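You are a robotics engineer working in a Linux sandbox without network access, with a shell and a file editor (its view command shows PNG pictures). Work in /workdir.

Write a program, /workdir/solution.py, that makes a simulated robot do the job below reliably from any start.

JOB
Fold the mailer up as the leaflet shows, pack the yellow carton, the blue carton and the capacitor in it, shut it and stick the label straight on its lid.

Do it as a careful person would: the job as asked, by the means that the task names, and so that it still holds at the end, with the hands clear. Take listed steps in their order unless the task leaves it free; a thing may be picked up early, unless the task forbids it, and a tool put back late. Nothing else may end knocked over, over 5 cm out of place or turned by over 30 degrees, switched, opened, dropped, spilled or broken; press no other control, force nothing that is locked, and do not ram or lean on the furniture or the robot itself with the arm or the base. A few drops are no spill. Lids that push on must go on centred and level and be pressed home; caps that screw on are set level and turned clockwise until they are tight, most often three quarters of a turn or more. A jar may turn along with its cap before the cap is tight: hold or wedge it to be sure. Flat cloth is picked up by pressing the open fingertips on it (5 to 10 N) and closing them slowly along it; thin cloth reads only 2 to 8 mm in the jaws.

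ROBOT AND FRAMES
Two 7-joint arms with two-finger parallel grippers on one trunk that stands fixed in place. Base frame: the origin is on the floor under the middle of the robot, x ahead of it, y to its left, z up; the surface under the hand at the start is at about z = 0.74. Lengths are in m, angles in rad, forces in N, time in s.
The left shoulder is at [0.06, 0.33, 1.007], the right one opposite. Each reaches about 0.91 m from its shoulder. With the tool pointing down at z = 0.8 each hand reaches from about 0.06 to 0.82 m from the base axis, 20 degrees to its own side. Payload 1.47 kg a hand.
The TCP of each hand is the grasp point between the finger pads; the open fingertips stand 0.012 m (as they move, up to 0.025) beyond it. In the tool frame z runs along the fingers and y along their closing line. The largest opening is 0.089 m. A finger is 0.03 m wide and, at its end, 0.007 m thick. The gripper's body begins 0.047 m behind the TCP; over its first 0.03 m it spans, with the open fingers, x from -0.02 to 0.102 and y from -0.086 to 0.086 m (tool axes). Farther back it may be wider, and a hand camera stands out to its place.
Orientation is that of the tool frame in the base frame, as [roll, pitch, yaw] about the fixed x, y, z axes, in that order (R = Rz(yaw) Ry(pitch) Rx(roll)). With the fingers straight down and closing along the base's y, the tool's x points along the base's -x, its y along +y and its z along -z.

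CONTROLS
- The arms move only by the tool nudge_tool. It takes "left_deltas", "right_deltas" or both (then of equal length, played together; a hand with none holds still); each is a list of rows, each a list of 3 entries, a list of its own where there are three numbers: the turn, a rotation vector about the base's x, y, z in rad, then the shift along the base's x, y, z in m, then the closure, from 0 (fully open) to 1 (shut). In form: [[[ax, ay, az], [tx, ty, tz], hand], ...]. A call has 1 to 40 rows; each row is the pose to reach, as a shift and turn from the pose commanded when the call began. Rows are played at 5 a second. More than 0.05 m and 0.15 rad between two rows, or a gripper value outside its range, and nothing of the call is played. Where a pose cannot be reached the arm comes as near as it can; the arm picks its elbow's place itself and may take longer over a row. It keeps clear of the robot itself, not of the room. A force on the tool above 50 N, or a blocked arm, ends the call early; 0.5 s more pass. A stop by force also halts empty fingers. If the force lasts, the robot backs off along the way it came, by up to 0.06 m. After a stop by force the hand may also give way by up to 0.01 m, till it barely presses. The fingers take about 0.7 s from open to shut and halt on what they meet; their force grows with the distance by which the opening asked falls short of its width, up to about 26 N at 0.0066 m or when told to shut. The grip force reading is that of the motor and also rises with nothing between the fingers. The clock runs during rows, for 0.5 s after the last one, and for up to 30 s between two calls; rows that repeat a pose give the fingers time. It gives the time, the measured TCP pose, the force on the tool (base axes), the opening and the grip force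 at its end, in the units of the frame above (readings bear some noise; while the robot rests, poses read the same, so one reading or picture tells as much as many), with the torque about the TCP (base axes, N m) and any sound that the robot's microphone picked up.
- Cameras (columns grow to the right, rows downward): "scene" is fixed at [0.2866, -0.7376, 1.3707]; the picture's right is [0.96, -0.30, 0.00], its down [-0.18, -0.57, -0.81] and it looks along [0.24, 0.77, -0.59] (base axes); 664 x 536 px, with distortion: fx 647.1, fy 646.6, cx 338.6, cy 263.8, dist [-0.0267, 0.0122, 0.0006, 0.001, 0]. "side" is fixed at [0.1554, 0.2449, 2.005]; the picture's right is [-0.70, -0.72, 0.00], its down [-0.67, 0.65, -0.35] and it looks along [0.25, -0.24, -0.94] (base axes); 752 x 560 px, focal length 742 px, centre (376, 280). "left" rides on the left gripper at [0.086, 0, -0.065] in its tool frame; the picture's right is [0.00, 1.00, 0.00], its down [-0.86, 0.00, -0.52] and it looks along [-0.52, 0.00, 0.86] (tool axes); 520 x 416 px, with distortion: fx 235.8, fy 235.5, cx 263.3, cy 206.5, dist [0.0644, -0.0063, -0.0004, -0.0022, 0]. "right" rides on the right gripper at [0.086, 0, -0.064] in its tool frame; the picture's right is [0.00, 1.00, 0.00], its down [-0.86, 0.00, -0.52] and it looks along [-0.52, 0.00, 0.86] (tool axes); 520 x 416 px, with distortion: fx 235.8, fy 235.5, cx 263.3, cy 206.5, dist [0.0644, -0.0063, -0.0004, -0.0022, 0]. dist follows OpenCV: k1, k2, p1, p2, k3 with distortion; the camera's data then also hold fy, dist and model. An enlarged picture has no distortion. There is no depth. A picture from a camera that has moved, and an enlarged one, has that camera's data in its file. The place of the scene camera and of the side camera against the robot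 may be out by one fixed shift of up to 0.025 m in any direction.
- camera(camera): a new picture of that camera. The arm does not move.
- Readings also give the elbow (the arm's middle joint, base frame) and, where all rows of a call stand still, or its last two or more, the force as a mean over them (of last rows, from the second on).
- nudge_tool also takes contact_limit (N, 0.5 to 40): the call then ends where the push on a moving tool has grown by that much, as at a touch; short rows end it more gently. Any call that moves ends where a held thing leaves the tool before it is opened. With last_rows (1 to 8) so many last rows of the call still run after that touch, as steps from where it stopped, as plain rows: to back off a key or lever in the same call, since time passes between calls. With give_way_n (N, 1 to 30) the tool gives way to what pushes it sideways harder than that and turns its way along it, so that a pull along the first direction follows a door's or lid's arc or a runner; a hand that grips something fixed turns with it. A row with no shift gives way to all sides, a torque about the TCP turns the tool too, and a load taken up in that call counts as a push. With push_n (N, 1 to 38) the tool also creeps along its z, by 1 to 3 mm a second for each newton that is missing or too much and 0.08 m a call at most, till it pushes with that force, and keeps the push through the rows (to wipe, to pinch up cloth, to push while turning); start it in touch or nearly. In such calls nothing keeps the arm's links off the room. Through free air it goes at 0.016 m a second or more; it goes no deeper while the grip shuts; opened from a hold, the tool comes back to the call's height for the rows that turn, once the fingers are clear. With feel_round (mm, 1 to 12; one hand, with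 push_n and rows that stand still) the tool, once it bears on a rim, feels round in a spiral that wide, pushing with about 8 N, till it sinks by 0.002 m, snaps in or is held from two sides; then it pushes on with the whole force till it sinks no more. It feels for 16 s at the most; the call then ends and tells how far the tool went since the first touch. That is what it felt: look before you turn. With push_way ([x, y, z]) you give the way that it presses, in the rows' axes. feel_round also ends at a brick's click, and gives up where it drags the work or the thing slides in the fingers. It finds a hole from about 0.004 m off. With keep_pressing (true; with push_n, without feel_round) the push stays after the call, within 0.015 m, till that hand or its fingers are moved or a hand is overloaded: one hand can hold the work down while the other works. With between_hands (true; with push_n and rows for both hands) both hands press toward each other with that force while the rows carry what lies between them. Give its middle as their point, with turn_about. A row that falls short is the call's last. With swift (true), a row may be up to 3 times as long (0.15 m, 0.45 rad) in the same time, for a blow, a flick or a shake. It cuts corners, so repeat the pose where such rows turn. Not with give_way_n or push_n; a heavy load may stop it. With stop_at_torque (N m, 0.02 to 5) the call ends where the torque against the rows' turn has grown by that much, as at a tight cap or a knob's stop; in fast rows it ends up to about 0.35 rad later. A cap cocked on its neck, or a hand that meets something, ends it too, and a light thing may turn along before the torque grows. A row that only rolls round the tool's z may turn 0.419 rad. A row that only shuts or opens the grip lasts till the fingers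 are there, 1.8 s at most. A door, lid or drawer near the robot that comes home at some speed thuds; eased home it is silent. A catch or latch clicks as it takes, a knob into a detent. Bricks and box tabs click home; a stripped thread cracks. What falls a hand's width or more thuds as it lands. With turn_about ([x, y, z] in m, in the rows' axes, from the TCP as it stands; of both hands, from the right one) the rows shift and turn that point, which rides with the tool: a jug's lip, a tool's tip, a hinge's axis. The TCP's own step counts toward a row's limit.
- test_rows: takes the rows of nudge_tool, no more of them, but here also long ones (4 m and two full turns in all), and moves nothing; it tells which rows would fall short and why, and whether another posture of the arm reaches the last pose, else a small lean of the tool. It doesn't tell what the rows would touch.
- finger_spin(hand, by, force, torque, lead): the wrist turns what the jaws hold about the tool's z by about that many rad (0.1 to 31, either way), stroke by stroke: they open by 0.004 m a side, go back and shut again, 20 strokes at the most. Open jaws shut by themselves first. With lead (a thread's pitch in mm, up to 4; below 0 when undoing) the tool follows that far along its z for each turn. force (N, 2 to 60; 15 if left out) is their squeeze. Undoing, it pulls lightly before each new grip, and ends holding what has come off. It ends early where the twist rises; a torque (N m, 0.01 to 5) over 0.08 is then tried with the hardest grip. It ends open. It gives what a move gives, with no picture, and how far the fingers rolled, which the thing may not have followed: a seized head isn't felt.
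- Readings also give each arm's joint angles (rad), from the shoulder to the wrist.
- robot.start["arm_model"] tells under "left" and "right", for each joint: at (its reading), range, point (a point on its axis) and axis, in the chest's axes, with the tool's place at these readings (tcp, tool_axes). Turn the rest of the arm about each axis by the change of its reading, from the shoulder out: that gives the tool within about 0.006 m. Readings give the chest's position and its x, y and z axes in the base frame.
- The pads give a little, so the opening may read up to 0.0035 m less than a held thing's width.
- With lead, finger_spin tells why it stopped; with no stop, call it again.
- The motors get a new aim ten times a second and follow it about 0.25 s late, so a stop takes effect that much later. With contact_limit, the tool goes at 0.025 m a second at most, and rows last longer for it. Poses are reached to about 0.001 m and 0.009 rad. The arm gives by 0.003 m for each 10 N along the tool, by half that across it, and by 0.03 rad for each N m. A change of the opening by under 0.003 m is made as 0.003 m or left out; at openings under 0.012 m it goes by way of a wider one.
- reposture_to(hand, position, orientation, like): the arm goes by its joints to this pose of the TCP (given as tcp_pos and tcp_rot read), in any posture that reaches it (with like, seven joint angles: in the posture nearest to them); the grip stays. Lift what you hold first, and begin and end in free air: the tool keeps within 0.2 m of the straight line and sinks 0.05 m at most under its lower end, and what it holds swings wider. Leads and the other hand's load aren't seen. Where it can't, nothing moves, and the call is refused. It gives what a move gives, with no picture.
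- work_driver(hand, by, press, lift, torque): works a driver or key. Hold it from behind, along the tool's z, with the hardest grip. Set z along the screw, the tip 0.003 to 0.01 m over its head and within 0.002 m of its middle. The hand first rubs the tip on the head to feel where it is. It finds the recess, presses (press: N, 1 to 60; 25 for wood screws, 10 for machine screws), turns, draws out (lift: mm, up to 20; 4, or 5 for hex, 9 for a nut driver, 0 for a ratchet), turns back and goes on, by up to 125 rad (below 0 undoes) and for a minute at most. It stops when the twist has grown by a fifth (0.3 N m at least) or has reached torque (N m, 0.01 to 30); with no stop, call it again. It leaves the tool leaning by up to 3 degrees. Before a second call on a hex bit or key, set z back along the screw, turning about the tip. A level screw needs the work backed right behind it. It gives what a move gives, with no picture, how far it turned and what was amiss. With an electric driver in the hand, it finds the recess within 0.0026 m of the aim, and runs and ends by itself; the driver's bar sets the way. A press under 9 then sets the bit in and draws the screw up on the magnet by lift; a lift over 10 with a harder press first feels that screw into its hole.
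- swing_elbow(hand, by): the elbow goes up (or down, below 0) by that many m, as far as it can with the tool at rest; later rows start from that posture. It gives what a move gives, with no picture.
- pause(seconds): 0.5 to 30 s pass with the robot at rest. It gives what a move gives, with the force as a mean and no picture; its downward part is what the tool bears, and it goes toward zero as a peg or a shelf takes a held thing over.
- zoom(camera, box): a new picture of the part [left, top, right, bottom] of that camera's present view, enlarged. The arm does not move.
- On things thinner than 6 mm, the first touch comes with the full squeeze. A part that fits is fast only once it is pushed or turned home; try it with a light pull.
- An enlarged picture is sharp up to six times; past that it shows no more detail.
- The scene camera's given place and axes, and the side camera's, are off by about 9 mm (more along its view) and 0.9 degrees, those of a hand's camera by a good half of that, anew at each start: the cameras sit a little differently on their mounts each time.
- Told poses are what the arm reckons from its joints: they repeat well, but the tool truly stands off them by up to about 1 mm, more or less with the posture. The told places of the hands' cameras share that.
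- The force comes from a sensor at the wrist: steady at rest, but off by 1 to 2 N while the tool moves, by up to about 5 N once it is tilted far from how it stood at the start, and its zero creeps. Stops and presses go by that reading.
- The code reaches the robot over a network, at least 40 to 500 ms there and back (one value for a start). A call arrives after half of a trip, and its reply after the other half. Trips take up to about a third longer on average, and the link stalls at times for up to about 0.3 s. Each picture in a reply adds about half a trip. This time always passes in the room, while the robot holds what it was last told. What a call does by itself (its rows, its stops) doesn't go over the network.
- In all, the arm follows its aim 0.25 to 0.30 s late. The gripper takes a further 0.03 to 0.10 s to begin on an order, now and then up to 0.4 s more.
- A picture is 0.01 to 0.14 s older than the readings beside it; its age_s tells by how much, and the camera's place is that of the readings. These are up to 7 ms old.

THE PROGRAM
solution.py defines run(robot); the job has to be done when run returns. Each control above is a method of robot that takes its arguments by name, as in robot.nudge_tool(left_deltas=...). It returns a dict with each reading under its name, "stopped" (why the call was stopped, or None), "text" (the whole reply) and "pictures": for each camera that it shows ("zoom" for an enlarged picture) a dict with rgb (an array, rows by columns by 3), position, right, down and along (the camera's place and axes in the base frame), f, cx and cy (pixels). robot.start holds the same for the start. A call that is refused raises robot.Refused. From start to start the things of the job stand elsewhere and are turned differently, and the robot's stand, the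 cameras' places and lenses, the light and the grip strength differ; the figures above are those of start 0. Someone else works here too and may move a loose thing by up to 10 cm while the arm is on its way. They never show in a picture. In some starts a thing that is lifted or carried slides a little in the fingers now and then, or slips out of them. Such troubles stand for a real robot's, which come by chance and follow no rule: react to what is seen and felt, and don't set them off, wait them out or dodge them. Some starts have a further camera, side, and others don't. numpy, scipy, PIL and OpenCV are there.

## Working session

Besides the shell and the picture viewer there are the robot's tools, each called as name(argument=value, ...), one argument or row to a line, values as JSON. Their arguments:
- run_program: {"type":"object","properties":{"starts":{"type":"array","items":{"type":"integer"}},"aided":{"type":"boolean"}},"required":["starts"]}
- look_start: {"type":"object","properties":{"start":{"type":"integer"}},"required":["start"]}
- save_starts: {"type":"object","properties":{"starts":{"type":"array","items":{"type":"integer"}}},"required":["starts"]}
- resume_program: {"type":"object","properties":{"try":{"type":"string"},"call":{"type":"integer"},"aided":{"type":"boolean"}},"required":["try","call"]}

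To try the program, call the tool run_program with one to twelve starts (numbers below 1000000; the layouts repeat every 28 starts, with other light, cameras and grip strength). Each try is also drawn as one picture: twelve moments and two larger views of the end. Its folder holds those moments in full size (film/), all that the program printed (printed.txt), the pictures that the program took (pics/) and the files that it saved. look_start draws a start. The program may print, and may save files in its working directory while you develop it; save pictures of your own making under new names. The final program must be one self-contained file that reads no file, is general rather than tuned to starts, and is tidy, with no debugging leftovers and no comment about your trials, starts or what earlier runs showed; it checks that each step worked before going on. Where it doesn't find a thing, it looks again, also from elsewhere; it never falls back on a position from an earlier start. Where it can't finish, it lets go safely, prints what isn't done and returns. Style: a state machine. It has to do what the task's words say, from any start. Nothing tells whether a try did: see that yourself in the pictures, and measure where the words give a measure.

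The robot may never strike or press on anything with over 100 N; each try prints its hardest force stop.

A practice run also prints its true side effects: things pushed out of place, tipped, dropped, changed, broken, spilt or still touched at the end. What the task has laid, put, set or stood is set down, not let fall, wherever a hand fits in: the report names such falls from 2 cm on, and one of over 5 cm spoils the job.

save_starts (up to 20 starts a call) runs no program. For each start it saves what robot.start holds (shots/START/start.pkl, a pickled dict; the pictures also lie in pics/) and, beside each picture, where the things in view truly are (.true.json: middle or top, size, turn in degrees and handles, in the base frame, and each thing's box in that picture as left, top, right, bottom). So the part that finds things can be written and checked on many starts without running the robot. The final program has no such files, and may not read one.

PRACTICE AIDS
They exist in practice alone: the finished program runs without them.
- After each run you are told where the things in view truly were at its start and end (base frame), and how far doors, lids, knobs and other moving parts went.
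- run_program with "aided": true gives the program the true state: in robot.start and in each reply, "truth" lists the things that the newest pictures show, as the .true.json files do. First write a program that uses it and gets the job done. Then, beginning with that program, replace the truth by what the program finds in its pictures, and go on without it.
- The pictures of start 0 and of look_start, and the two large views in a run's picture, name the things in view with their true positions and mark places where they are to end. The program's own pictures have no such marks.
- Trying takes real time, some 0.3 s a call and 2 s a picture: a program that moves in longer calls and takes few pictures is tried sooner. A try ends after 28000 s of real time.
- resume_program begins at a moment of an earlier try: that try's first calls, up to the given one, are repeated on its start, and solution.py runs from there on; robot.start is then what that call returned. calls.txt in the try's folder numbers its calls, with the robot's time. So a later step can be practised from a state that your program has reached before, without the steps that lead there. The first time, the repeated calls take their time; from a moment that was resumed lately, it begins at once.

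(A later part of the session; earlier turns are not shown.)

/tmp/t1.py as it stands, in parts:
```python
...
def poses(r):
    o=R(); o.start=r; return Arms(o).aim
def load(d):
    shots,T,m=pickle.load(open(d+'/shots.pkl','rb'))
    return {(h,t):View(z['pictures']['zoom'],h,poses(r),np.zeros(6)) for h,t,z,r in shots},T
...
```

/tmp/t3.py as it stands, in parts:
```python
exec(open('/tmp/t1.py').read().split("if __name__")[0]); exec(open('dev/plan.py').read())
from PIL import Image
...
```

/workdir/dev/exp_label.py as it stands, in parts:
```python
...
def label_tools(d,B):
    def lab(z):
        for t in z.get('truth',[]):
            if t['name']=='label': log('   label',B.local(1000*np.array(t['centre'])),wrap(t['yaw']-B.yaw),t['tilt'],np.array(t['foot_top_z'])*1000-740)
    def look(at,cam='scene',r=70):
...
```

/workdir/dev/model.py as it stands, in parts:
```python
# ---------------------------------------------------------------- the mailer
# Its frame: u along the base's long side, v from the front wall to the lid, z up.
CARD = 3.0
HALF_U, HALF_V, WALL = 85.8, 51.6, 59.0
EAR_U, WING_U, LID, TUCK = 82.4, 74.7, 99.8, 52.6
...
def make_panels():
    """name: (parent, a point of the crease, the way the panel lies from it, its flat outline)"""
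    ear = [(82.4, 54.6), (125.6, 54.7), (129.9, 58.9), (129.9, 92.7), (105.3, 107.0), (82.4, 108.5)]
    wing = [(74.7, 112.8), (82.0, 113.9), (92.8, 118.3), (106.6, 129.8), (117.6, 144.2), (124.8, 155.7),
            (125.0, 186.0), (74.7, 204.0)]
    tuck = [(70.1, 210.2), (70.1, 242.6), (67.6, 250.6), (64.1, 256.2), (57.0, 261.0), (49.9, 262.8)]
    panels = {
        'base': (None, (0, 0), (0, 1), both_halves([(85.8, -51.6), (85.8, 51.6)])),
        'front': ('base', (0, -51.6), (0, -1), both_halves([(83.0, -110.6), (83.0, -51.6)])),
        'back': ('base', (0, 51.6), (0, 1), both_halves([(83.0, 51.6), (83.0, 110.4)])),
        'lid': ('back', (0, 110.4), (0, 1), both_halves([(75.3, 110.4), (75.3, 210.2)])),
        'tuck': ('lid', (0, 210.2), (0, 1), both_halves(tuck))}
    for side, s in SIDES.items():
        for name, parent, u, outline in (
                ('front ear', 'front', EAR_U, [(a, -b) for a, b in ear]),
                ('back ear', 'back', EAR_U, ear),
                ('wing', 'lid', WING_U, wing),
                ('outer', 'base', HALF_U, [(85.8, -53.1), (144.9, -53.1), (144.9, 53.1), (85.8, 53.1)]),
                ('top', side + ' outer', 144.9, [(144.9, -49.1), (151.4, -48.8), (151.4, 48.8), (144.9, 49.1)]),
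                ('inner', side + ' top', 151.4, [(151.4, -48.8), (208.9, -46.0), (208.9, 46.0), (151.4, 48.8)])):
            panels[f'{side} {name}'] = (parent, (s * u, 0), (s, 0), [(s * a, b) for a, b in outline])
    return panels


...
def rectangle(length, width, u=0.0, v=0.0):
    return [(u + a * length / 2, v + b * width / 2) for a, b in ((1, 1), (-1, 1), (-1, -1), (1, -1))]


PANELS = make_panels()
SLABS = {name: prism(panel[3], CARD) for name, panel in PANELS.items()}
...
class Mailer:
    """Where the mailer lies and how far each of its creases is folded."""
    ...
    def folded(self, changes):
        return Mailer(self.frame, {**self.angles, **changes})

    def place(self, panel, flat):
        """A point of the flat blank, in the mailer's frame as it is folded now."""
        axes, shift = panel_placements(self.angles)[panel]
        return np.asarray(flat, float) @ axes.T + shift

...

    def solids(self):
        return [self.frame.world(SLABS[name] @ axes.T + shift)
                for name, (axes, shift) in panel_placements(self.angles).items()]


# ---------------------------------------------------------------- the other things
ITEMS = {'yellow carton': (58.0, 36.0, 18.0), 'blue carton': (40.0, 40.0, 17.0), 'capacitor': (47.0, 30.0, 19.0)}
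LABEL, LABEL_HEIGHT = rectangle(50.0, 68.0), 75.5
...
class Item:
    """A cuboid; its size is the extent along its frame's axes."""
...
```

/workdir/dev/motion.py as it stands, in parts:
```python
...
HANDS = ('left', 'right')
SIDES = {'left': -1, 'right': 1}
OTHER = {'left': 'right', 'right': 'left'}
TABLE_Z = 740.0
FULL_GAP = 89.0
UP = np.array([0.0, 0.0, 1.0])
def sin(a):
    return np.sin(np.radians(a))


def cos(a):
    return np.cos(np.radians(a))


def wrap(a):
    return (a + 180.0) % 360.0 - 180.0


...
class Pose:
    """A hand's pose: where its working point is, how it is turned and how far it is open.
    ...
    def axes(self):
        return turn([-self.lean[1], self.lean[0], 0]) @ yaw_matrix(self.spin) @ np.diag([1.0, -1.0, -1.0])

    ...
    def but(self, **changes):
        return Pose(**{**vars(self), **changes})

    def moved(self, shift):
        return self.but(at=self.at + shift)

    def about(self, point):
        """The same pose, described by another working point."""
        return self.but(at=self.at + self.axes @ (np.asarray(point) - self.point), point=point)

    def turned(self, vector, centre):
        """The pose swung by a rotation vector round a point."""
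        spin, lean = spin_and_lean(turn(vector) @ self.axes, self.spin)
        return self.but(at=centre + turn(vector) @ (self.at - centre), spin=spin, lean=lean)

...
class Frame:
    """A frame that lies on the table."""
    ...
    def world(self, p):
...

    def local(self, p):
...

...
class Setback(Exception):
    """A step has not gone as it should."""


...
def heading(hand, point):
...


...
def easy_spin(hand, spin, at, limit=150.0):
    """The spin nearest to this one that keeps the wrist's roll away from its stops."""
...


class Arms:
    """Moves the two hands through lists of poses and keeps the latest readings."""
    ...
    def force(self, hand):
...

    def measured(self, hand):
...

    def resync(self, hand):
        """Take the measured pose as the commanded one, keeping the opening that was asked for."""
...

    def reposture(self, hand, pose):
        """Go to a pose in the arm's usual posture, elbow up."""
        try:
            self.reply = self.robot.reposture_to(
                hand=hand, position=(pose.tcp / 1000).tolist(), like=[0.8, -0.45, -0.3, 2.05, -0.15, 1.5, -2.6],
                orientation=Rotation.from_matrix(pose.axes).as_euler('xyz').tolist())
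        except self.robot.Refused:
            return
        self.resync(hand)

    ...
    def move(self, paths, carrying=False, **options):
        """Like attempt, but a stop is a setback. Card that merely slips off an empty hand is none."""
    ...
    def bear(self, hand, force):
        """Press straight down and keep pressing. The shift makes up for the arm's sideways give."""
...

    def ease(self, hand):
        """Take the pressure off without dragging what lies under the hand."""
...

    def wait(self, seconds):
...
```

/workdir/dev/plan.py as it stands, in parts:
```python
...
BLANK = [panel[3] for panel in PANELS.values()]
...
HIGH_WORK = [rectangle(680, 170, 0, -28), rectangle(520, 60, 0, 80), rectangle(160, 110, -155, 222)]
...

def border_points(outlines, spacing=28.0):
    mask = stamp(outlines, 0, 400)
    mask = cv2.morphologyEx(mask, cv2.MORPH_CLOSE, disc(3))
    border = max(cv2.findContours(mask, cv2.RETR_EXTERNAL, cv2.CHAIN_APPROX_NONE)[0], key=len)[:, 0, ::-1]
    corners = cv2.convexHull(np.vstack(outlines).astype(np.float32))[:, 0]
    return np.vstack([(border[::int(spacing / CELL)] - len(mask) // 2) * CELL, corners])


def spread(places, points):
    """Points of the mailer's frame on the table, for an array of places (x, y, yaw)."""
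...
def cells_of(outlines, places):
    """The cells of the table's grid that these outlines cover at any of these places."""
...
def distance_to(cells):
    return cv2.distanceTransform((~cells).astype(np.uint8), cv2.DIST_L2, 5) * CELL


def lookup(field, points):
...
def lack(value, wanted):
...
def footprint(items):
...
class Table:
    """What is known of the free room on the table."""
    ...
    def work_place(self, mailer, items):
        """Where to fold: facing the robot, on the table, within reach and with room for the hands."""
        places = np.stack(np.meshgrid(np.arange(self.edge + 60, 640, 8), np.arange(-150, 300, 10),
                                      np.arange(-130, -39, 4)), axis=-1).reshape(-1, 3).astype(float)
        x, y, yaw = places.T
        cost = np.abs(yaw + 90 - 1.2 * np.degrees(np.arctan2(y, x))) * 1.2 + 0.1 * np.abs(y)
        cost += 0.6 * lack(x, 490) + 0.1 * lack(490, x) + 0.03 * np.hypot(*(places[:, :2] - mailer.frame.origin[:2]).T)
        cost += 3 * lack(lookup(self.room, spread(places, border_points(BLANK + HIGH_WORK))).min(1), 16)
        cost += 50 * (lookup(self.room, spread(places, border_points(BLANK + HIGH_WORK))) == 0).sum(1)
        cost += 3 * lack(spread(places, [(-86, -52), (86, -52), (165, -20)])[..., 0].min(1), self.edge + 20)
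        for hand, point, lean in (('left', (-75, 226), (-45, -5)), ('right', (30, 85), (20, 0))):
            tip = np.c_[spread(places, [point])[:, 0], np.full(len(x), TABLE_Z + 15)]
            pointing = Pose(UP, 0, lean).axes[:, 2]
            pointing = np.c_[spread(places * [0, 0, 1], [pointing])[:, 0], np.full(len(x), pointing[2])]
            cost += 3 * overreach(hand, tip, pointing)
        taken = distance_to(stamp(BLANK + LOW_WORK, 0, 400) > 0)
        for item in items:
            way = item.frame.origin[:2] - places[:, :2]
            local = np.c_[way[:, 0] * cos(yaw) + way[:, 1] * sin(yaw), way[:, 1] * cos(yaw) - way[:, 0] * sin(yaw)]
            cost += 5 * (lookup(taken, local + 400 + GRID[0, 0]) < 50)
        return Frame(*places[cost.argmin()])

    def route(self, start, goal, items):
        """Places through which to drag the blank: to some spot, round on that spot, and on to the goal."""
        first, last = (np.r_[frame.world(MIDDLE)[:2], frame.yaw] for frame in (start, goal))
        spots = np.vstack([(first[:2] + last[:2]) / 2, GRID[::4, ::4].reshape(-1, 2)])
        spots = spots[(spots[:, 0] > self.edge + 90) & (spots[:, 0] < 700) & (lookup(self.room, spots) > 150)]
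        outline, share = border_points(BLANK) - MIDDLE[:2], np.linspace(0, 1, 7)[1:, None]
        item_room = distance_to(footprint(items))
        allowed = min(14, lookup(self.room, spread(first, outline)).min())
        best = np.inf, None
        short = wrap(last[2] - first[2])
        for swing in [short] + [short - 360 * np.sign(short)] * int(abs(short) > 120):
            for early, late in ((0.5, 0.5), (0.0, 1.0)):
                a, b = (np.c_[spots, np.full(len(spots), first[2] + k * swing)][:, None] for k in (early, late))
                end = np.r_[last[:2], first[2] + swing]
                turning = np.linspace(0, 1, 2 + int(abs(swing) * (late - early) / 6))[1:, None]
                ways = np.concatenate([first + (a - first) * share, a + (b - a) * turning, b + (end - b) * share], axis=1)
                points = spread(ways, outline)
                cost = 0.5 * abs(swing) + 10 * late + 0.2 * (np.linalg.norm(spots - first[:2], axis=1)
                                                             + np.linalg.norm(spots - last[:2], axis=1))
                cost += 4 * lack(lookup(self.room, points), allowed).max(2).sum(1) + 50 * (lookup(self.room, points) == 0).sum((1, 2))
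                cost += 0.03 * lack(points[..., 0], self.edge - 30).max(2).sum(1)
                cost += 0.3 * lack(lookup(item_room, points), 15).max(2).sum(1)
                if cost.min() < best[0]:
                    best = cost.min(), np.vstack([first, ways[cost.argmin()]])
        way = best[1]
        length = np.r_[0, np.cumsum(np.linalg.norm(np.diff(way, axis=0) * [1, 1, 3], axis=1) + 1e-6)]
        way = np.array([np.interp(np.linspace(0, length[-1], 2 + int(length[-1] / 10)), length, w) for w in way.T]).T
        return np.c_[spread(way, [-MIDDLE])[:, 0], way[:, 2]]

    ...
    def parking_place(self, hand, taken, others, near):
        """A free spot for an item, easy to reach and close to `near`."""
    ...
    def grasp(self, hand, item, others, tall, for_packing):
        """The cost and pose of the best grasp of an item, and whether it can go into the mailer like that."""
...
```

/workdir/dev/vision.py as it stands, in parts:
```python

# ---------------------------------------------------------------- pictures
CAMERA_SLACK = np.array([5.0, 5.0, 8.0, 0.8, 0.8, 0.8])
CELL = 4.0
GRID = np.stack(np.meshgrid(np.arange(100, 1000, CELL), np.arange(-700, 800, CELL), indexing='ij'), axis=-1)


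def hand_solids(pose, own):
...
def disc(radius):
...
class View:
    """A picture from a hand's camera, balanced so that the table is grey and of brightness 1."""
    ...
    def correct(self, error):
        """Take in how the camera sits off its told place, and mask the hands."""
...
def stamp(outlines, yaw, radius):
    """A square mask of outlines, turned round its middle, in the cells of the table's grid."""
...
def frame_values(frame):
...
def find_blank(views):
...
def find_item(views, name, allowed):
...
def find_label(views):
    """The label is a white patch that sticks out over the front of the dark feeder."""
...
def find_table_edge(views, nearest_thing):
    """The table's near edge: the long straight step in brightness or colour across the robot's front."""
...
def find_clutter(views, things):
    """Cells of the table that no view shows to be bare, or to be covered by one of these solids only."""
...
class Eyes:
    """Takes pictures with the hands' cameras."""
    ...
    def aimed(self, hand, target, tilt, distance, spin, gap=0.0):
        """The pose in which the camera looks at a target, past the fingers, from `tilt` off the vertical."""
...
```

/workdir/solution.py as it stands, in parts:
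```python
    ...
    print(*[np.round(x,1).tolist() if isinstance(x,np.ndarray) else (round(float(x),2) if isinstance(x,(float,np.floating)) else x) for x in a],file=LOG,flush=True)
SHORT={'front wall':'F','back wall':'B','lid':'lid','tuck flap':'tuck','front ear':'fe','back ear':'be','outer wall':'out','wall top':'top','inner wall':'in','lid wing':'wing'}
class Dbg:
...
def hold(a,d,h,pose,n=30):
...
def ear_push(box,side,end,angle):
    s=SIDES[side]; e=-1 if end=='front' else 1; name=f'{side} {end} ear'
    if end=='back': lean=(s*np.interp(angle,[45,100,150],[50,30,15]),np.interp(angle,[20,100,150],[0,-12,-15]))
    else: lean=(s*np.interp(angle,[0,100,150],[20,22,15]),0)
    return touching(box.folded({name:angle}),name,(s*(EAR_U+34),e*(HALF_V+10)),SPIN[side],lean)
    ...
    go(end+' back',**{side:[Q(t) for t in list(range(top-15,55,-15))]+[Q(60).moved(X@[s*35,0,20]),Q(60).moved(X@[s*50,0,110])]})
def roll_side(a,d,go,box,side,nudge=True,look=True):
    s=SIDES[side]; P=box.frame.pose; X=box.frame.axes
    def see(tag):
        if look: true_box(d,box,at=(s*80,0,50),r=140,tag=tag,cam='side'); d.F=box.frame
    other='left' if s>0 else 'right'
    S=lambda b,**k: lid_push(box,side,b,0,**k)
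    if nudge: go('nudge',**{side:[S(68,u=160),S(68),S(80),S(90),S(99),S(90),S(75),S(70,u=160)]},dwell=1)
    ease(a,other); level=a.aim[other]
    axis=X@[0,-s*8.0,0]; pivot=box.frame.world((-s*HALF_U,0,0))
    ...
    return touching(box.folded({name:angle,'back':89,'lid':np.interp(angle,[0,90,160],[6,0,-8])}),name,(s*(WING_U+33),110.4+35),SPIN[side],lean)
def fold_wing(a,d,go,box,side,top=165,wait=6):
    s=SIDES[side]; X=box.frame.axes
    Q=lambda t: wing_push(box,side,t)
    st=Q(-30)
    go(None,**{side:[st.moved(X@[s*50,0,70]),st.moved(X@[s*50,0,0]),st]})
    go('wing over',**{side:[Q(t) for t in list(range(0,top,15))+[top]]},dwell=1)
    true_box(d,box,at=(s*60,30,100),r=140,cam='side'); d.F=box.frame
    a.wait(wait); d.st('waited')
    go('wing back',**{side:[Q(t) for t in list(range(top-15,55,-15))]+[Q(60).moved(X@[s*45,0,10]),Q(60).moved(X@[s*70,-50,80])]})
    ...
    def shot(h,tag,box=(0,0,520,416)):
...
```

```bash
cd /workdir; python3 - <<'E'
import json,glob
print({round(t['foot_top_z'][0],4) for f in glob.glob('shots/*/pics/*scene.true.json') for t in json.load(open(f))['things'] if t['name']=='yellow carton'})
s=open('dev/plan.py').read()
s=s.replace('''def border_points(outlines, spacing=28.0):
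    mask = stamp(outlines, 0, 400)
    mask = cv2.morphologyEx(mask, cv2.MORPH_CLOSE, disc(3))
    border = max(cv2.findContours(mask, cv2.RETR_EXTERNAL, cv2.CHAIN_APPROX_NONE)[0], key=len)[:, 0, ::-1]
    corners = cv2.convexHull(np.vstack(outlines).astype(np.float32))[:, 0]
    return np.vstack([(border[::int(spacing / CELL)] - len(mask) // 2) * CELL, corners])
''','''def probe_points(outlines):
    """Points along the border of these outlines and, more thinly, inside them."""
    mask = cv2.morphologyEx(stamp(outlines, 0, 400), cv2.MORPH_CLOSE, disc(3))
    border = max(cv2.findContours(mask, cv2.RETR_EXTERNAL, cv2.CHAIN_APPROX_NONE)[0], key=len)[::7, 0, ::-1]
    inside = 18 * np.argwhere(cv2.erode(mask, disc(6))[::18, ::18])
    corners = cv2.convexHull(np.vstack(outlines).astype(np.float32))[:, 0]
    return np.vstack([(np.vstack([border, inside]) - len(mask) // 2) * CELL, corners])
''')
s=s.replace('''        cost += 3 * lack(lookup(self.room, spread(places, border_points(BLANK + HIGH_WORK))).min(1), 16)
        cost += 50 * (lookup(self.room, spread(places, border_points(BLANK + HIGH_WORK))) == 0).sum(1)
''','''        room = lookup(self.room, spread(places, probe_points(BLANK + HIGH_WORK)))
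        cost += 3 * lack(room.min(1), 16) + 50 * (room == 0).sum(1)
''')
s=s.replace('border_points(BLANK)','probe_points(BLANK)')
s=s.replace("return cv2.distanceTransform((~cells).astype(np.uint8), cv2.DIST_L2, 5) * CELL","return np.minimum(cv2.distanceTransform((~cells).astype(np.uint8), cv2.DIST_L2, 5), 500) * CELL")
open('dev/plan.py','w').write(s)
E
python3 /tmp/t3.py; head -30 runs/050_start13/calls.txt | cut -c1-120; grep -a -i -m3 'click' runs/038_start24/log.txt | cut -c1-300; grep -a -h -i -m2 'short\|left the tool' runs/0[34]*/log.txt | sed 's/.*|//' | cut -c1-420 | head -8
```

```text
{0.74}
   park 2 0.7 [ 7.17 -6.97]
runs/050_start13 label [ 1.55  0.53 -0.32] edge 336.0 goal [np.float64(452.0), np.float64(100.0), -102.0] route 13 strokes 1 1.3
   park 2 0.1 [ 8.4  -5.42]
runs/050_start15 label [-1.76  1.62 -0.42] edge 384.0 goal [np.float64(492.0), np.float64(0.0), -94.0] route 51 strokes 2 1.3
   park 0 0.5 [ 8.26 -5.64]
runs/050_start16 label [-0.49  2.23 -0.29] edge 432.0 goal [np.float64(516.0), np.float64(-30.0), -94.0] route 8 strokes 1 1.2
   park 0 0.8 [9.31 3.65]
   park 1 0.6 [9.25 3.81]
   park 2 0.6 [ 6.41 -7.67]
runs/050_start21 label [-1.3   0.77  0.33] edge 232.0 goal [np.float64(348.0), np.float64(50.0), -82.0] route 14 strokes 1 1.4
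   park 1 0.8 [ 5.91 -8.07]
   park 2 0.6 [9.66 2.58]
runs/050_start23 label [ 0.39  1.27 -0.46] edge 436.0 goal [np.float64(520.0), np.float64(30.0), -86.0] route 22 strokes 1 1.2
   park 2 0.4 [ 8.48 -5.3 ]
runs/050_start5 label [ 1.37 -3.28 -0.19] edge 436.0 goal [np.float64(512.0), np.float64(0.0), -90.0] route 12 strokes 1 1.1
1 6.7 s reposture_to
2 8.4 s reposture_to
3 10.3 s nudge_tool
4 10.6 s zoom
5 11.1 s zoom
6 13.8 s nudge_tool
7 14.1 s zoom
8 14.6 s zoom
9 23.7 s nudge_tool
10 28.8 s nudge_tool
11 29.2 s zoom
12 29.7 s zoom
13 38.2 s nudge_tool
14 42.3 s nudge_tool
15 42.6 s zoom
16 45.3 s nudge_tool
17 45.7 s zoom
18 48.4 s nudge_tool
19 48.8 s zoom
20 52.0 s nudge_tool
21 52.4 s zoom
22 55.4 s nudge_tool
23 61.5 s nudge_tool
24 63.7 s nudge_tool
25 67.2 s nudge_tool
26 69.3 s nudge_tool
27 69.6 s zoom
push t 335.6 l [-44.8, -52.5, 35.2] [0.9, 0.6, 10.5] r [82.3, -0.3, 9.7] [0.2, -4.9, 15.2] | M[0, 1, 1] y0 t0 Rin=100 Rout=90 Rtop=80 Rfe=90 Rbe=90 Lfe=89 F=87 Ltop=81 Lin=98 Lout=90  heard: click
82.6 5 0 9.2 13.6 ['heard: click']
 M[0, 0, 1] y0 t0 Lin=96 Ltop=53 Lout=89 Lfe=89 Lbe=90 Rfe=82 F=87 B=72 Rout=1 stopped in row 8 (left hand): the held thing left the tool; the commanded pose is now the measured one
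 M[0, 0, 1] y0 t0 Rin=109 Rout=90 Rfe=90 Rtop=70 Rbe=90 Lfe=89 F=87 Ltop=81 Lin=98 Lout=90 Lbe=89 stopped in row 4 (right hand): the held thing left the tool; the commanded pose is now the measured one
 M[5, -5, 1] y0 t0 tuck=131 lid=2 Lwing=90 Rwing=94 Ltop=82 B=91 Lin=98 Rtop=83 Lout=90 Lfe=89 stopped in row 5 (left hand): the held thing left the tool; the commanded pose is now the measured one
 M[6, -89, 1] y-1 t0 tuck=73 lid=20 Lwing=90 Ltop=82 Rwing=94 Lin=97 Lout=90 B=89 F=89 Rtop=83 stopped in row 4 (left hand): the held thing left the tool; the commanded pose is now the measured one
 M[0, 0, 1] y0 t0 Ltop=82 Lout=90 Lwing=90 Lin=97 Lbe=90 lid=91 F=89 tuck=88 B=91  right hand out of reach, approached as far as the arm can: row 5 (row 5: joint 7 at its end (1 is at the shoulder); short by 0.004 m and 0.052 rad)
```

View /workdir/v/a.png

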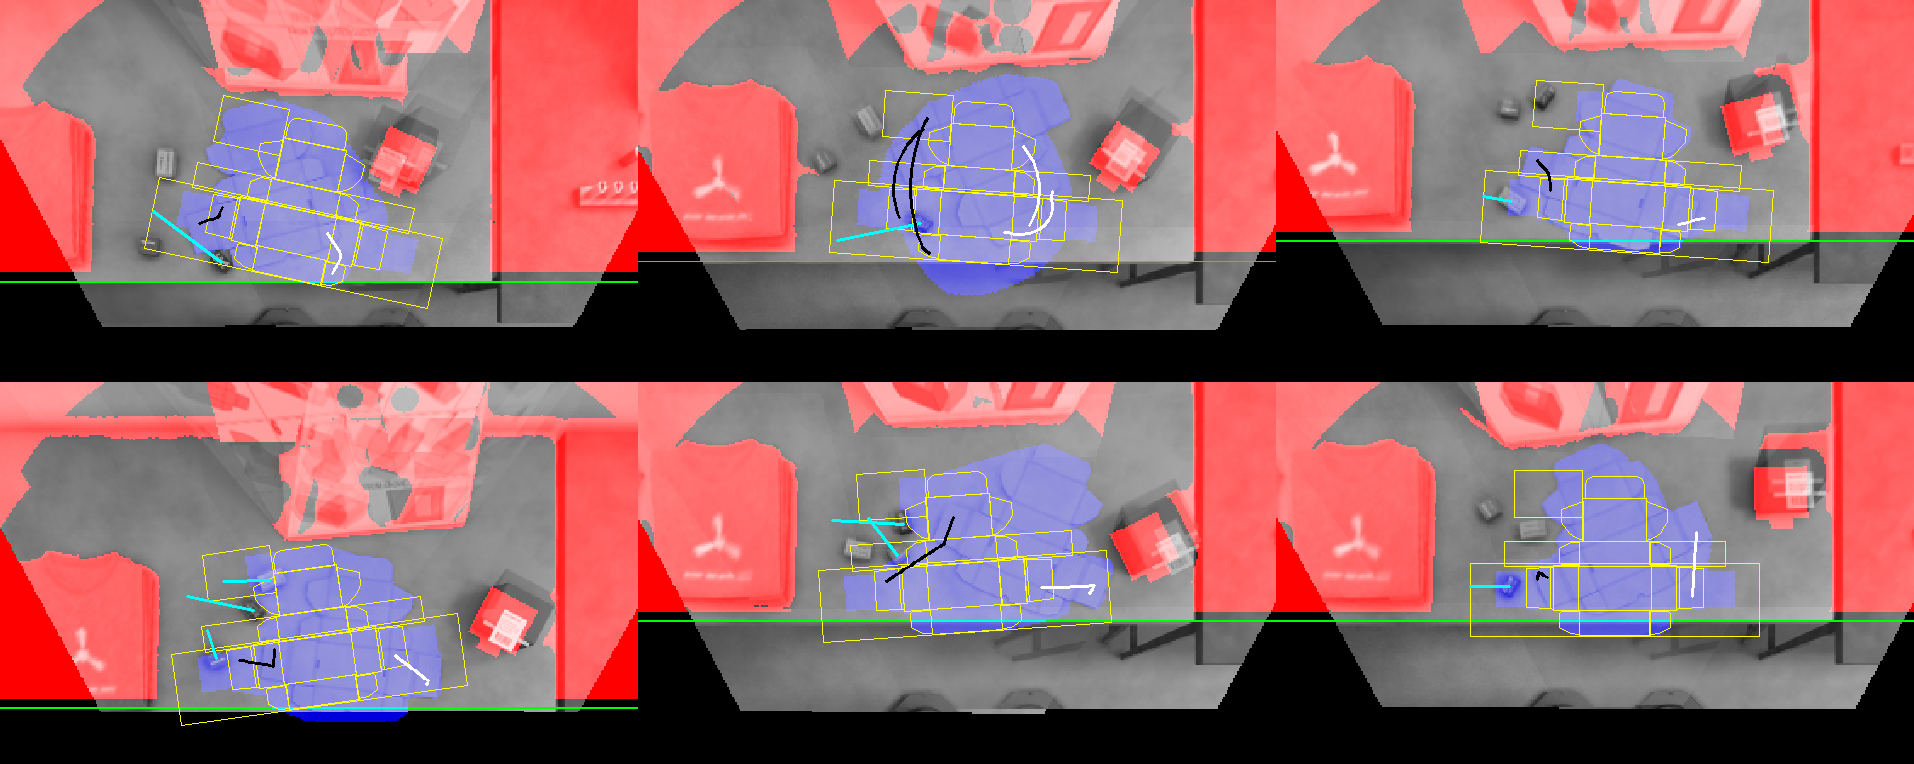

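```bash
cd /workdir; cat > dev/folds.py <<'E'


# ---------------------------------------------------------------- hand poses for folding
# Spins in the mailer's frame: the hand's camera toward the robot, or on the hand's own side.
FACING = {'left': -90.0, 'right': 270.0}
OUTWARD = {'left': 180.0, 'right': 0.0}
FINGERTIP = [(x, y, 0) for x in (-15, 15) for y in (-6.5, 6.5)]


def touching(box, panel, flat, spin, lean, points=FINGERTIP, centre=(0, 0, 0)):
    """The pose with the foremost of these points of the shut fingers on a panel's outer face."""
    inward = box.frame.axes @ box.inward(panel)
    pose = box.frame.pose(box.place(panel, [*flat, 0.0]), spin, lean, 0, centre)
    return pose.moved(-inward * ((np.array(points) - centre) @ pose.axes.T @ inward).max())


def pin_pose(box, hand, u, v, lean):
    return box.frame.pose((u, v, CARD), FACING[hand], lean, 0, (0, -6.5 * SIDES[hand], 0))


def rim_pose(box, hand):
    s = SIDES[hand]
    return box.frame.pose((s * 62, -53.5, 61), FACING[hand], (s * 10, -18), 0, (-8, -s * 6.5, 0))


def edge_pose(box, angle, overlap, lift=0.0):
    """The left hand's near pad against the front edge, which it raises round the back crease."""
    reach = 2 * HALF_V + WALL - overlap
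    return box.frame.pose((-40, HALF_V - reach * cos(angle), reach * sin(angle) + lift),
                          OUTWARD['left'], (0, -4), FULL_GAP, (0, -FULL_GAP / 2, 0))


def ramp_pose(box, angle, back_off=0.0):
    """The same pad, leaning, as a ramp under the front wall."""
    return box.frame.pose((-40, -HALF_V - 42 * cos(angle) - back_off, 42 * sin(angle)),
                          OUTWARD['left'], (0, -45), FULL_GAP, (0, -FULL_GAP / 2, 0))


def lid_pose(box, hand, back, lid=0.0, u=70.0):
    """A finger that reaches in from the side behind the tuck flap, and so turns the back wall."""
    s = SIDES[hand]
    return touching(box.folded({'back': back, 'lid': lid, 'tuck': 2}), 'tuck', (s * u, HALF_V + 175), FACING[hand],
                    (s * 45, -5), [(15, 6.5, 0), (15, -6.5, 0), (15, s * 9, -22)], (15, s * 9, -22))


def way_behind_lid(box, hand, back):
    beside = lid_pose(box, hand, back, u=115)
    return [beside.moved(box.frame.axes @ (SIDES[hand] * 45, 0, 85)), beside, lid_pose(box, hand, back)]


def back_pose(box, back, height):
    """The left hand on the outside of the back wall or the lid, at this distance from the back crease."""
    w = np.clip((height - 50) / 125, 0, 1)
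    panel = 'back' if height < WALL else 'lid' if height < WALL + LID else 'tuck'
    return touching(box.folded({'back': back, 'lid': 10 * w, 'tuck': 2 * w}), panel, (-55 - 15 * w, HALF_V + height),
                    FACING['left'], (-15 - 30 * w, 10 - 15 * w), [(15, 6.5, 0), (15, -6.5, 0), (15, -9, -22)],
                    (15, -9 * w, -22 * w))


def front_pose(box, angle):
    return touching(box.folded({'front': angle}), 'front', (30, -HALF_V - 44), FACING['left'], (-10, -15), centre=(-15, 0, 0))


def wall_pose(box, hand, u, lean, gap):
    """Fingers on both sides of the front wall."""
    s = SIDES[hand]
    at = box.folded({'front': 88}).place('front', (s * u, -HALF_V - 34, CARD / 2))
    return box.frame.pose(at, OUTWARD[hand], (s * lean, -2), gap)


def ear_pose(box, side, end, angle):
    s, name = SIDES[side], f'{side} {end} ear'
    if end == 'back':
        lean = s * np.interp(angle, [45, 100, 150], [35, 25, 15]), np.interp(angle, [20, 100, 150], [0, -12, -15])
        flat = s * (EAR_U + np.interp(angle, [45, 90], [40, 34])), HALF_V + 11
    else:
        lean = s * np.interp(angle, [0, 100, 150], [20, 22, 15]), 0
        flat = s * (EAR_U + 34), -HALF_V - 11
    return touching(box.folded({name: angle}), name, flat, FACING[side], lean)


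def side_pose(box, side, outer, curl, lean, reach=44.0):
    """Shut fingers on the inner wall's back, with the side raised by `outer` and curled over by `curl`."""
    s = SIDES[side]
    box = box.folded({side + ' outer': outer, side + ' top': curl / 2, side + ' inner': curl / 2})
    return touching(box, side + ' inner', (s * (151.4 + reach), 0), FACING[side], (s * lean, -6))


def straddle_pose(box, side, inside, outside, z):
    """Fingers astride a side wall, their pads at these distances from the mailer's middle."""
    return box.frame.pose((SIDES[side] * (inside + outside) / 2, 0, z), FACING[side], (0, -6), outside - inside)


def roll_pose(box, side, dip, outside):
    """Astride the side wall, the inner finger on the inner wall, which hangs by `dip` below the level."""
    return straddle_pose(box, side, 79.3 - 44 * cos(dip) - 1.5 * sin(dip), outside, 62.1 - 44 * sin(dip) + 1.5 * cos(dip))


def wing_pose(box, side, angle):
    s, name = SIDES[side], side + ' wing'
    lean = s * np.interp(angle, [45, 100, 160], [35, 28, 20]), np.interp(angle, [20, 100, 160], [0, -15, -28])
    box = box.folded({name: angle, 'back': 89, 'lid': np.interp(angle, [0, 90, 160], [6, 0, -8])})
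    return touching(box, name, (s * (WING_U + 33), 145.4), FACING[side], lean)


def tuck_pose(box, lid, tuck, gap):
    """The left hand's fingers on both sides of the tuck flap."""
    at = box.folded({'back': 89, 'lid': lid, 'tuck': tuck}).place('tuck', (-30, 235.2, CARD / 2))
    return box.frame.pose(at, OUTWARD['left'], (0, 1 - lid - tuck), gap)


def vee_pose(box, lid, tuck, reach, gap=None):
    """The left hand's near fingertip on the tuck flap, `reach` from its crease, and the far one on the lid."""
    box = box.folded({'back': 89, 'lid': lid, 'tuck': tuck})
    near = box.place('tuck', (-38, 210.2 + reach, 0)) + [0, 7 * (lid + tuck < 91), 0]
    lean = max(0.0, lid + tuck / 2 - 90)
    across, normal = np.array([0, cos(lean), sin(lean)]), box.inward('lid')
    if gap is None:
        gap = min(FULL_GAP, (box.place('lid', (-38, 110.4, 0)) - near) @ normal / (across @ normal))
    return box.frame.pose(near + across * gap / 2 - 2 * UP, OUTWARD['left'], (0, -lean), gap)


def shutting_pose(box, lid, reach, gap=FULL_GAP):
    """The left hand's far fingertip on the lid, `reach` from its crease."""
    at = box.folded({'back': 89, 'lid': lid}).place('lid', (-38, 110.4 + reach, 0))
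    return box.frame.pose(at - [0, gap / 2, 2], OUTWARD['left'], (0, 0), gap)


def label_pose(frame, pitch, v, z, gap):
    """The right hand's fingers above and below the near end of a label that lies at this frame."""
    return frame.pose((0, v, z), OUTWARD['right'], (0, pitch - 90), gap)
E
cat > dev/job.py <<'E'


# ---------------------------------------------------------------- the job
FLOOR = Frame(0, 0, 0)
# Each state: what it achieves, the method that does it, and that method's arguments.
STATES = {
    'survey': ('find the things on the table', 'survey'),
    'align': ('lay the blank out in front of the robot', 'align'),
    'crease': ('raise the front and the back wall off the table', 'start_creases'),
    'back': ('fold the back wall up', 'fold_back'),
    'front': ('fold the front wall up', 'fold_front'),
    'right ears': ('fold the right ears in', 'fold_ears', 'right'),
    'left ears': ('fold the left ears in', 'fold_ears', 'left'),
    'left side': ('roll the left side wall in', 'roll_side', 'left'),
    'right side': ('roll the right side wall in', 'roll_side', 'right'),
    'yellow': ('pack the yellow carton', 'pack', 'yellow carton', -46.0),
    'blue': ('pack the blue carton', 'pack', 'blue carton', 44.0),
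    'capacitor': ('pack the capacitor', 'pack', 'capacitor', -2.0),
    'right wing': ('fold the right wing in', 'fold_wing', 'right'),
    'left wing': ('fold the left wing in', 'fold_wing', 'left'),
    'tuck': ('fold the tuck flap in', 'fold_tuck'),
    'shut': ('shut the lid', 'shut_lid'),
    'label': ('stick the label on the lid', 'stick_label')}
TRIES = 4


class Job:
    def __init__(self, robot):
        self.robot = robot
        self.arms = Arms(robot)
        self.eyes = Eyes(robot, self.arms)
        self.place = Frame(470, 0, -90)
        self.mailer = self.table = self.label = self.hold = None
        self.items = {}

    def run(self, state='survey'):
        order, failures = list(STATES), dict.fromkeys(STATES, 0)
        while state:
            try:
                self.enter(state)
                state = dict(zip(order, order[1:])).get(state)
            except (Setback, self.robot.Refused) as trouble:
                print(f'{state}: {trouble}')
                failures[state] += 1
                self.withdraw()
                if failures[state] >= TRIES:
                    print('Not done:', '; '.join(STATES[name][0] for name in order[order.index(state):]))
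                    return
                state = getattr(trouble, 'redo', None) or state
        print('The mailer is folded, packed, shut and labelled.')

    def enter(self, state):
        _, method, *arguments = STATES[state]
        getattr(self, method)(*arguments)

    # ------------------------------------------------------------ getting about
    def resting(self, hand, spin, gap=0.0):
        at = self.place.world((SIDES[hand] * 230, -80, 260))
        return Pose(at, easy_spin(hand, spin, at), gap=gap)

    def travel(self, paths):
        """From free air to the given poses, by way of the resting places, where the wrists roll."""
        self.arms.move({hand: [self.resting(hand, pose.spin, path[0].gap) for pose in (self.arms.aim[hand], path[0])] + path
                        for hand, path in paths.items()})

    def rest(self, *hands):
        self.arms.move({hand: self.resting(hand, self.arms.aim[hand].spin) for hand in hands})

    def along(self, u, v, z):
        return self.mailer.frame.axes @ (u, v, z)

    def back_out(self, hand):
        """Let go of whatever is between the fingers, draw them out lengthwise and go up."""
        arms = self.arms
        arms.ease(hand)
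        pose = arms.aim[hand]
        if arms.gap(hand) > pose.gap + 1.2:
            pose = pose.but(gap=min(arms.gap(hand) + (10 if arms.gap(hand) > 20 else 30), FULL_GAP))
            arms.move({hand: pose})
        if pose.at[2] < TABLE_Z + 230:
            pose = pose.moved(-45 * pose.axes[:, 2])
            arms.move({hand: [pose, pose.moved(UP * max(TABLE_Z + 200 - pose.at[2], 0))]})
        self.rest(hand)

    def withdraw(self):
        """Take both hands away from the work after a setback, the holding one last."""
        for hand in sorted(HANDS, key=lambda h: bool(self.hold) and h == self.hold[0]):
            for _ in range(3):
                try:
                    self.back_out(hand)
                    break
                except (Setback, self.robot.Refused):
                    self.arms.resync(hand)
        self.hold = None
        self.stale = True

    # ------------------------------------------------------------ holding the mailer
    def release(self):
        if self.hold:
            self.back_out(self.hold[0])
            self.hold = None

    def pin(self, hand, pose, force):
        self.travel({hand: [pose.moved(UP * 110), pose.moved(UP * 30), pose.moved(UP * 1.5)]})
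        self.arms.bear(hand, force)

    def hold_side_panel(self):
        if self.hold != ('right', 'panel'):
            self.release()
            self.hold = 'right', 'panel'
            self.pin('right', pin_pose(self.mailer, 'right', 165, 0, (15, 0)), 26)

    def hold_front_wall(self, hand, u=45, lean=20):
        if self.hold != (hand, u):
            self.release()
            self.hold = hand, u
            pose = wall_pose(self.mailer, hand, u, lean, 40)
            above = pose.moved(-40 * pose.axes[:, 2])
            self.travel({hand: [above.moved(UP * 90), above, pose]})
            self.arms.move({hand: pose.but(gap=0)})
            check(1.2 < self.arms.gap(hand) < 6, 'the fingers are not on the front wall')
            self.arms.bear(hand, 12)

    # ------------------------------------------------------------ looking
    def station(self, hand, target, distance, facing):
        s = SIDES[hand]
        tilt, spin = ((s * 8, -20), FACING[hand] - s * 28) if facing else ((s * 38, -12), OUTWARD[hand])
        return self.eyes.aimed(hand, target, self.place.axes[:2, :2] @ tilt, distance, spin + self.place.yaw)

    def look(self, expected=(), slack=4.0, facing=False):
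        """Measure the mailer with the free hands' cameras. `expected` guesses at folds that have changed."""
        expected = dict(expected)
        guess = self.mailer.folded(expected)
        hands = [hand for hand in HANDS if not self.hold or hand != self.hold[0]]
        creases = {**dict.fromkeys(guess.springy(), 3.0), **dict.fromkeys(expected, 30.0)}
        for margin in (30 + 2 * slack, 170, 40):
            flat = guess.angles['back'] < 60
            target = guess.frame.world(MIDDLE if flat else (0, 15, 50))
            self.travel({hand: [self.station(hand, target, 400 if flat else 345, facing)] for hand in hands})
            views = [self.eyes.shoot(hand, guess.solids(), margin) for hand in hands]
            seen, fit = fit_mailer(views, guess, 35.0 if margin > 100 else slack, creases)
            if margin > 100:
                guess = Mailer(seen.frame, guess.angles)
            elif fit.support > 0.5:
                self.mailer = seen
                return seen.angles
        raise Setback('the mailer does not look as it should')

    def overview(self, stations):
        views = []
        for x, y, z, lean in stations:
            self.arms.move({hand: FLOOR.pose((x, -s * y, z), s * 180, (lean, 0)) for hand, s in SIDES.items()})
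            views += [self.eyes.shoot(hand) for hand in HANDS]
        return views

    def look_at_label(self):
        for distance in (210, 340, 210):
            at = self.label.frame.origin
            spin = heading('right', at) - 60
            self.travel({'right': [self.eyes.aimed('right', at, (-8, -8), distance, spin, FULL_GAP)]})
            views = [self.eyes.shoot('right', self.label.solids(), 0.45 * distance)]
            label, fit = fit_item(views, 'label', find_label(views)[1], 8)
            if fit.support > 0.6:
                moved, self.label = np.linalg.norm(label.frame.origin - at), label
                if distance == 210 and moved < 45:
                    return
        raise Setback('the label is not to be seen on its feeder')

    def survey(self):
        for hand, s in SIDES.items():
            self.arms.reposture(hand, FLOOR.pose((380, -s * 200, 350), s * 180, gap=FULL_GAP))
        views = []
        for stations in (((340, 200, 350, 6), (560, 200, 330, -10)), ((420, 330, 380, 0), (520, 110, 380, -8))):
            views += self.overview(stations)
            found = [find_blank(views), find_label(views)] + [find_item(views, name, IN_REACH) for name in ITEMS]
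            if min(score for score, _ in found) > 0.35:
                break
        else:
            raise Setback('not all the things of the job are to be seen')
        self.mailer, self.label, *items = (thing for _, thing in found)
        self.travel({hand: [self.eyes.aimed(hand, self.mailer.frame.world(MIDDLE), (-12, -36 * s), 440, -90 * s)]
                     for hand, s in SIDES.items()})
        views += [self.eyes.shoot(hand, self.mailer.solids(), 50) for hand in HANDS]
        self.mailer, self.eyes.errors, fit = calibrate(views, self.mailer)
        check(fit.support > 0.75, 'the pictures of the blank disagree')
        for view in views:
            view.correct(self.eyes.errors[view.hand])
        self.items = {name: fit_item(views[:-2], name, item, 8)[0] for name, item in zip(ITEMS, items)}
        self.look_at_label()
        things = [self.mailer, *self.items.values()]
        nearest = min([self.mailer.frame.world(MIDDLE)[0]] + [item.frame.origin[0] for item in self.items.values()])
        clutter = find_clutter(views[:-2], [solid for thing in things for solid in thing.solids()])
        self.table = Table(find_table_edge(views[:-2], nearest - 15), clutter, self.label)
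        self.place = self.table.work_place(self.mailer, list(self.items.values()))

    def search(self, name, hand):
        """Look for an item from high up, at first round where it was, then all over the table."""
        at = self.items[name].frame.origin
        for target, radius in ((at, 190), (self.place.world((SIDES[hand] * 220, 100, 0)), 900)):
            views = []
            for tilt, spin in (((-18, 0), -130), ((-5, 22), 90)):
                self.travel({hand: [self.eyes.aimed(hand, target, np.multiply(tilt, (1, -SIDES[hand])), 370, -spin * SIDES[hand])]})
                views.append(self.eyes.shoot(hand))
            score, item = find_item(views, name, IN_REACH & (np.linalg.norm(GRID - at[:2], axis=2) < radius))
            if score > 0.35:
                self.items[name] = fit_item(views, name, item, 8)[0]
                return
        raise Setback(f'the {name} is not to be seen')

    # ------------------------------------------------------------ moving items
    def others(self, name):
        return [item for other, item in self.items.items() if other != name]

    def fetch(self, name, for_packing):
        """Take hold of an item. Gives the hand, and whether the item can go into the mailer like that."""
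        raised = [solid[:, :2] for solid in self.mailer.solids() if solid[:, 2].max() > TABLE_Z + 40]
        tall, hand, hover = cells_of(raised, (0, 0, 0)), None, None
        for _ in range(6):
            grasps = {h: self.table.grasp(h, self.items[name], self.others(name), tall, for_packing)
                      for h in ([hand] if hand else HANDS)}
            hand = min(grasps, key=lambda h: grasps[h][0])
            _, pose, packable = grasps[hand]
            if hover and np.linalg.norm(pose.at - hover.at) < 12 and abs(pose.spin - hover.spin) < 15:
                break
            if hover:
                self.arms.move({hand: self.arms.aim[hand].moved(UP * 160)})
            self.travel({hand: [pose.moved(UP * 240), pose.moved(UP * 80)]})
            hover = pose
            item, fit = fit_item([self.eyes.shoot(hand, self.items[name].solids(), 45)], name, self.items[name], 8)
            if fit.support > 0.3:
                self.items[name] = item
            else:
                self.arms.move({hand: pose.moved(UP * 240)})
                self.search(name, hand)
                hover = None
        else:
            raise Setback(f'the {name} is not where it is expected')
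        width = pose.gap - 16
        self.arms.move({hand: [pose.moved(UP * 45), pose]}, step=18)
        self.arms.move({hand: pose.but(gap=width - 7)})
        check(abs(self.arms.gap(hand) - width + 1) < 4, f'the {name} is not between the fingers')
        return hand, packable

    def put_down(self, name, hand, path):
        """Carry the item along a path that ends where it stands, open the fingers and lift them off."""
        arms, item, start = self.arms, self.items[name], self.arms.aim[hand]
        width, end = arms.gap(hand), path[-1]
        arms.move({hand: path[:-1] + [end.moved(UP * 12)]}, carrying=True, step=24)
        check(abs(arms.gap(hand) - width) < 4, f'the {name} has slipped')
        arms.move({hand: end}, carrying=True, step=6)
        arms.move({hand: end.but(gap=width + 8)})
        arms.move({hand: arms.aim[hand].moved(UP * 32)}, step=12)
        floor = item.frame.origin[2] + end.at[2] - start.at[2]
        self.items[name] = Item(Frame(*end.at[:2], item.frame.yaw + end.spin - start.spin, round(floor)), item.size)

    def shift(self, name, taken, for_packing=False):
        """Set an item down on a free spot."""
        hand, _ = self.fetch(name, for_packing)
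        self.set_aside(name, hand, taken, self.items[name].frame.origin)

    def set_aside(self, name, hand, taken, near):
        pose = self.arms.aim[hand]
        spot = self.table.parking_place(hand, taken, self.others(name), near)
        down = pose.but(at=np.r_[spot[:2], TABLE_Z + pose.at[2] - self.items[name].frame.origin[2] + 0.5])
        self.put_down(name, hand, [pose.moved(UP * 27), down.moved(UP * 27), down])
        self.arms.move({hand: self.arms.aim[hand].moved(UP * 200)})

    def pack(self, name, goal):
        """Set an item down between the side walls, where the hand fits in, and push it on to its place."""
        self.release()
        self.look()
        hand, packable = self.fetch(name, True)
        s, frame, pose = SIDES[hand], self.mailer.frame, self.arms.aim[hand]
        if not packable:
            self.set_aside(name, hand, cells_of([rectangle(360, 260, 0, 30)], frame_values(frame)), frame.world((s * 250, 0, 0)))
            raise Setback(f'the {name} has to be taken anew')
        lean, height, width = np.linalg.norm(pose.lean), pose.at[2] - TABLE_Z, self.arms.gap(hand)

        def carry(u, v, z, gap=pose.gap):
            return frame.pose((u, v, height + z), FACING[hand], (0, -lean), gap)

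        u, v = np.clip(goal, -23, 23), 0.7 * lean - 10
        beside = carry(s * 235, -20, 27)
        origin = frame.local(pose.at)
        detour = [pose.but(at=carry(s * 235, origin[1], 27).at)] * bool(origin[1] > 0 and s * origin[0] < 235)
        self.put_down(name, hand, [pose.moved(UP * 27), *detour, pose.but(at=beside.at), beside, carry(s * 165, v, 27),
                                   carry(s * 150, v, 80), carry(u, v, 80), carry(u, v, CARD + 0.5)])
        if u != goal:
            way = np.sign(goal)
            start, end = u - way * (width / 2 + 15), goal - way * (width / 2 + 6.5)
            self.arms.move({hand: [carry(start, v, 35, 0), carry(start, v, 4, 0)]}, step=15)
            self.arms.move({hand: [carry(end, v, 4, 0), carry(end - 5 * way, v, 5, 0), carry(end - 5 * way, v, 35, 0)]}, step=7)
        item = Item(Frame(*frame.world((goal, v, 0))[:2], self.items[name].frame.yaw, TABLE_Z + CARD), self.items[name].size)
        self.arms.move({hand: self.arms.aim[hand].moved(UP * 60 + self.along(0, -15, 0))})
        self.arms.move({hand: self.eyes.aimed(hand, frame.world((goal / 2, -5, 10)), (0, 0), 215, OUTWARD[hand] + frame.yaw, FULL_GAP)}) if False else None
        self.arms.move({hand: self.arms.aim[hand].moved(UP * 140)})
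        self.travel({hand: [self.eyes.aimed(hand, frame.world((goal / 2, -10, 10)), self.along(0, -6, 0)[:2], 330, OUTWARD[hand] + frame.yaw, FULL_GAP)]})
        self.items[name], fit = fit_item([self.eyes.shoot(hand, item.solids(), 150)], name, item, 6)
        corners = np.abs(frame.local(self.items[name].solids()[0]))
        check(fit.support > 0.25 and corners[:, 0].max() < 72 and corners[:, 1].max() < 46, f'the {name} does not lie in its place')

    # ------------------------------------------------------------ laying out
    def align(self):
        """Clear the items out of the way and drag the blank, with both hands, to the place of work."""
        for _ in range(14):
            frame = self.mailer.frame
            there = np.linalg.norm(frame.origin - self.place.origin) < 9 and abs(wrap(frame.yaw - self.place.yaw)) < 3.5
            route = self.table.route(frame, frame if there else self.place, list(self.items.values()))
            taken = cells_of(BLANK, route) | cells_of(LOW_WORK, route[-1])
            in_the_way = [name for name, item in self.items.items() if distance_to(taken)[footprint([item])].min() < 12]
            if in_the_way:
                self.shift(in_the_way[0], taken)
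                continue
            if there:
                return
            stroke = self.table.stroke(route)
            self.travel({hand: [path[0].moved(UP * 150), path[0].moved(UP * 25), path[0].moved(UP * 3)] for hand, path in stroke.items()})
            self.arms.move({hand: [pose.moved(-6 * UP) for pose in path] for hand, path in stroke.items()}, step=15, dwell=2)
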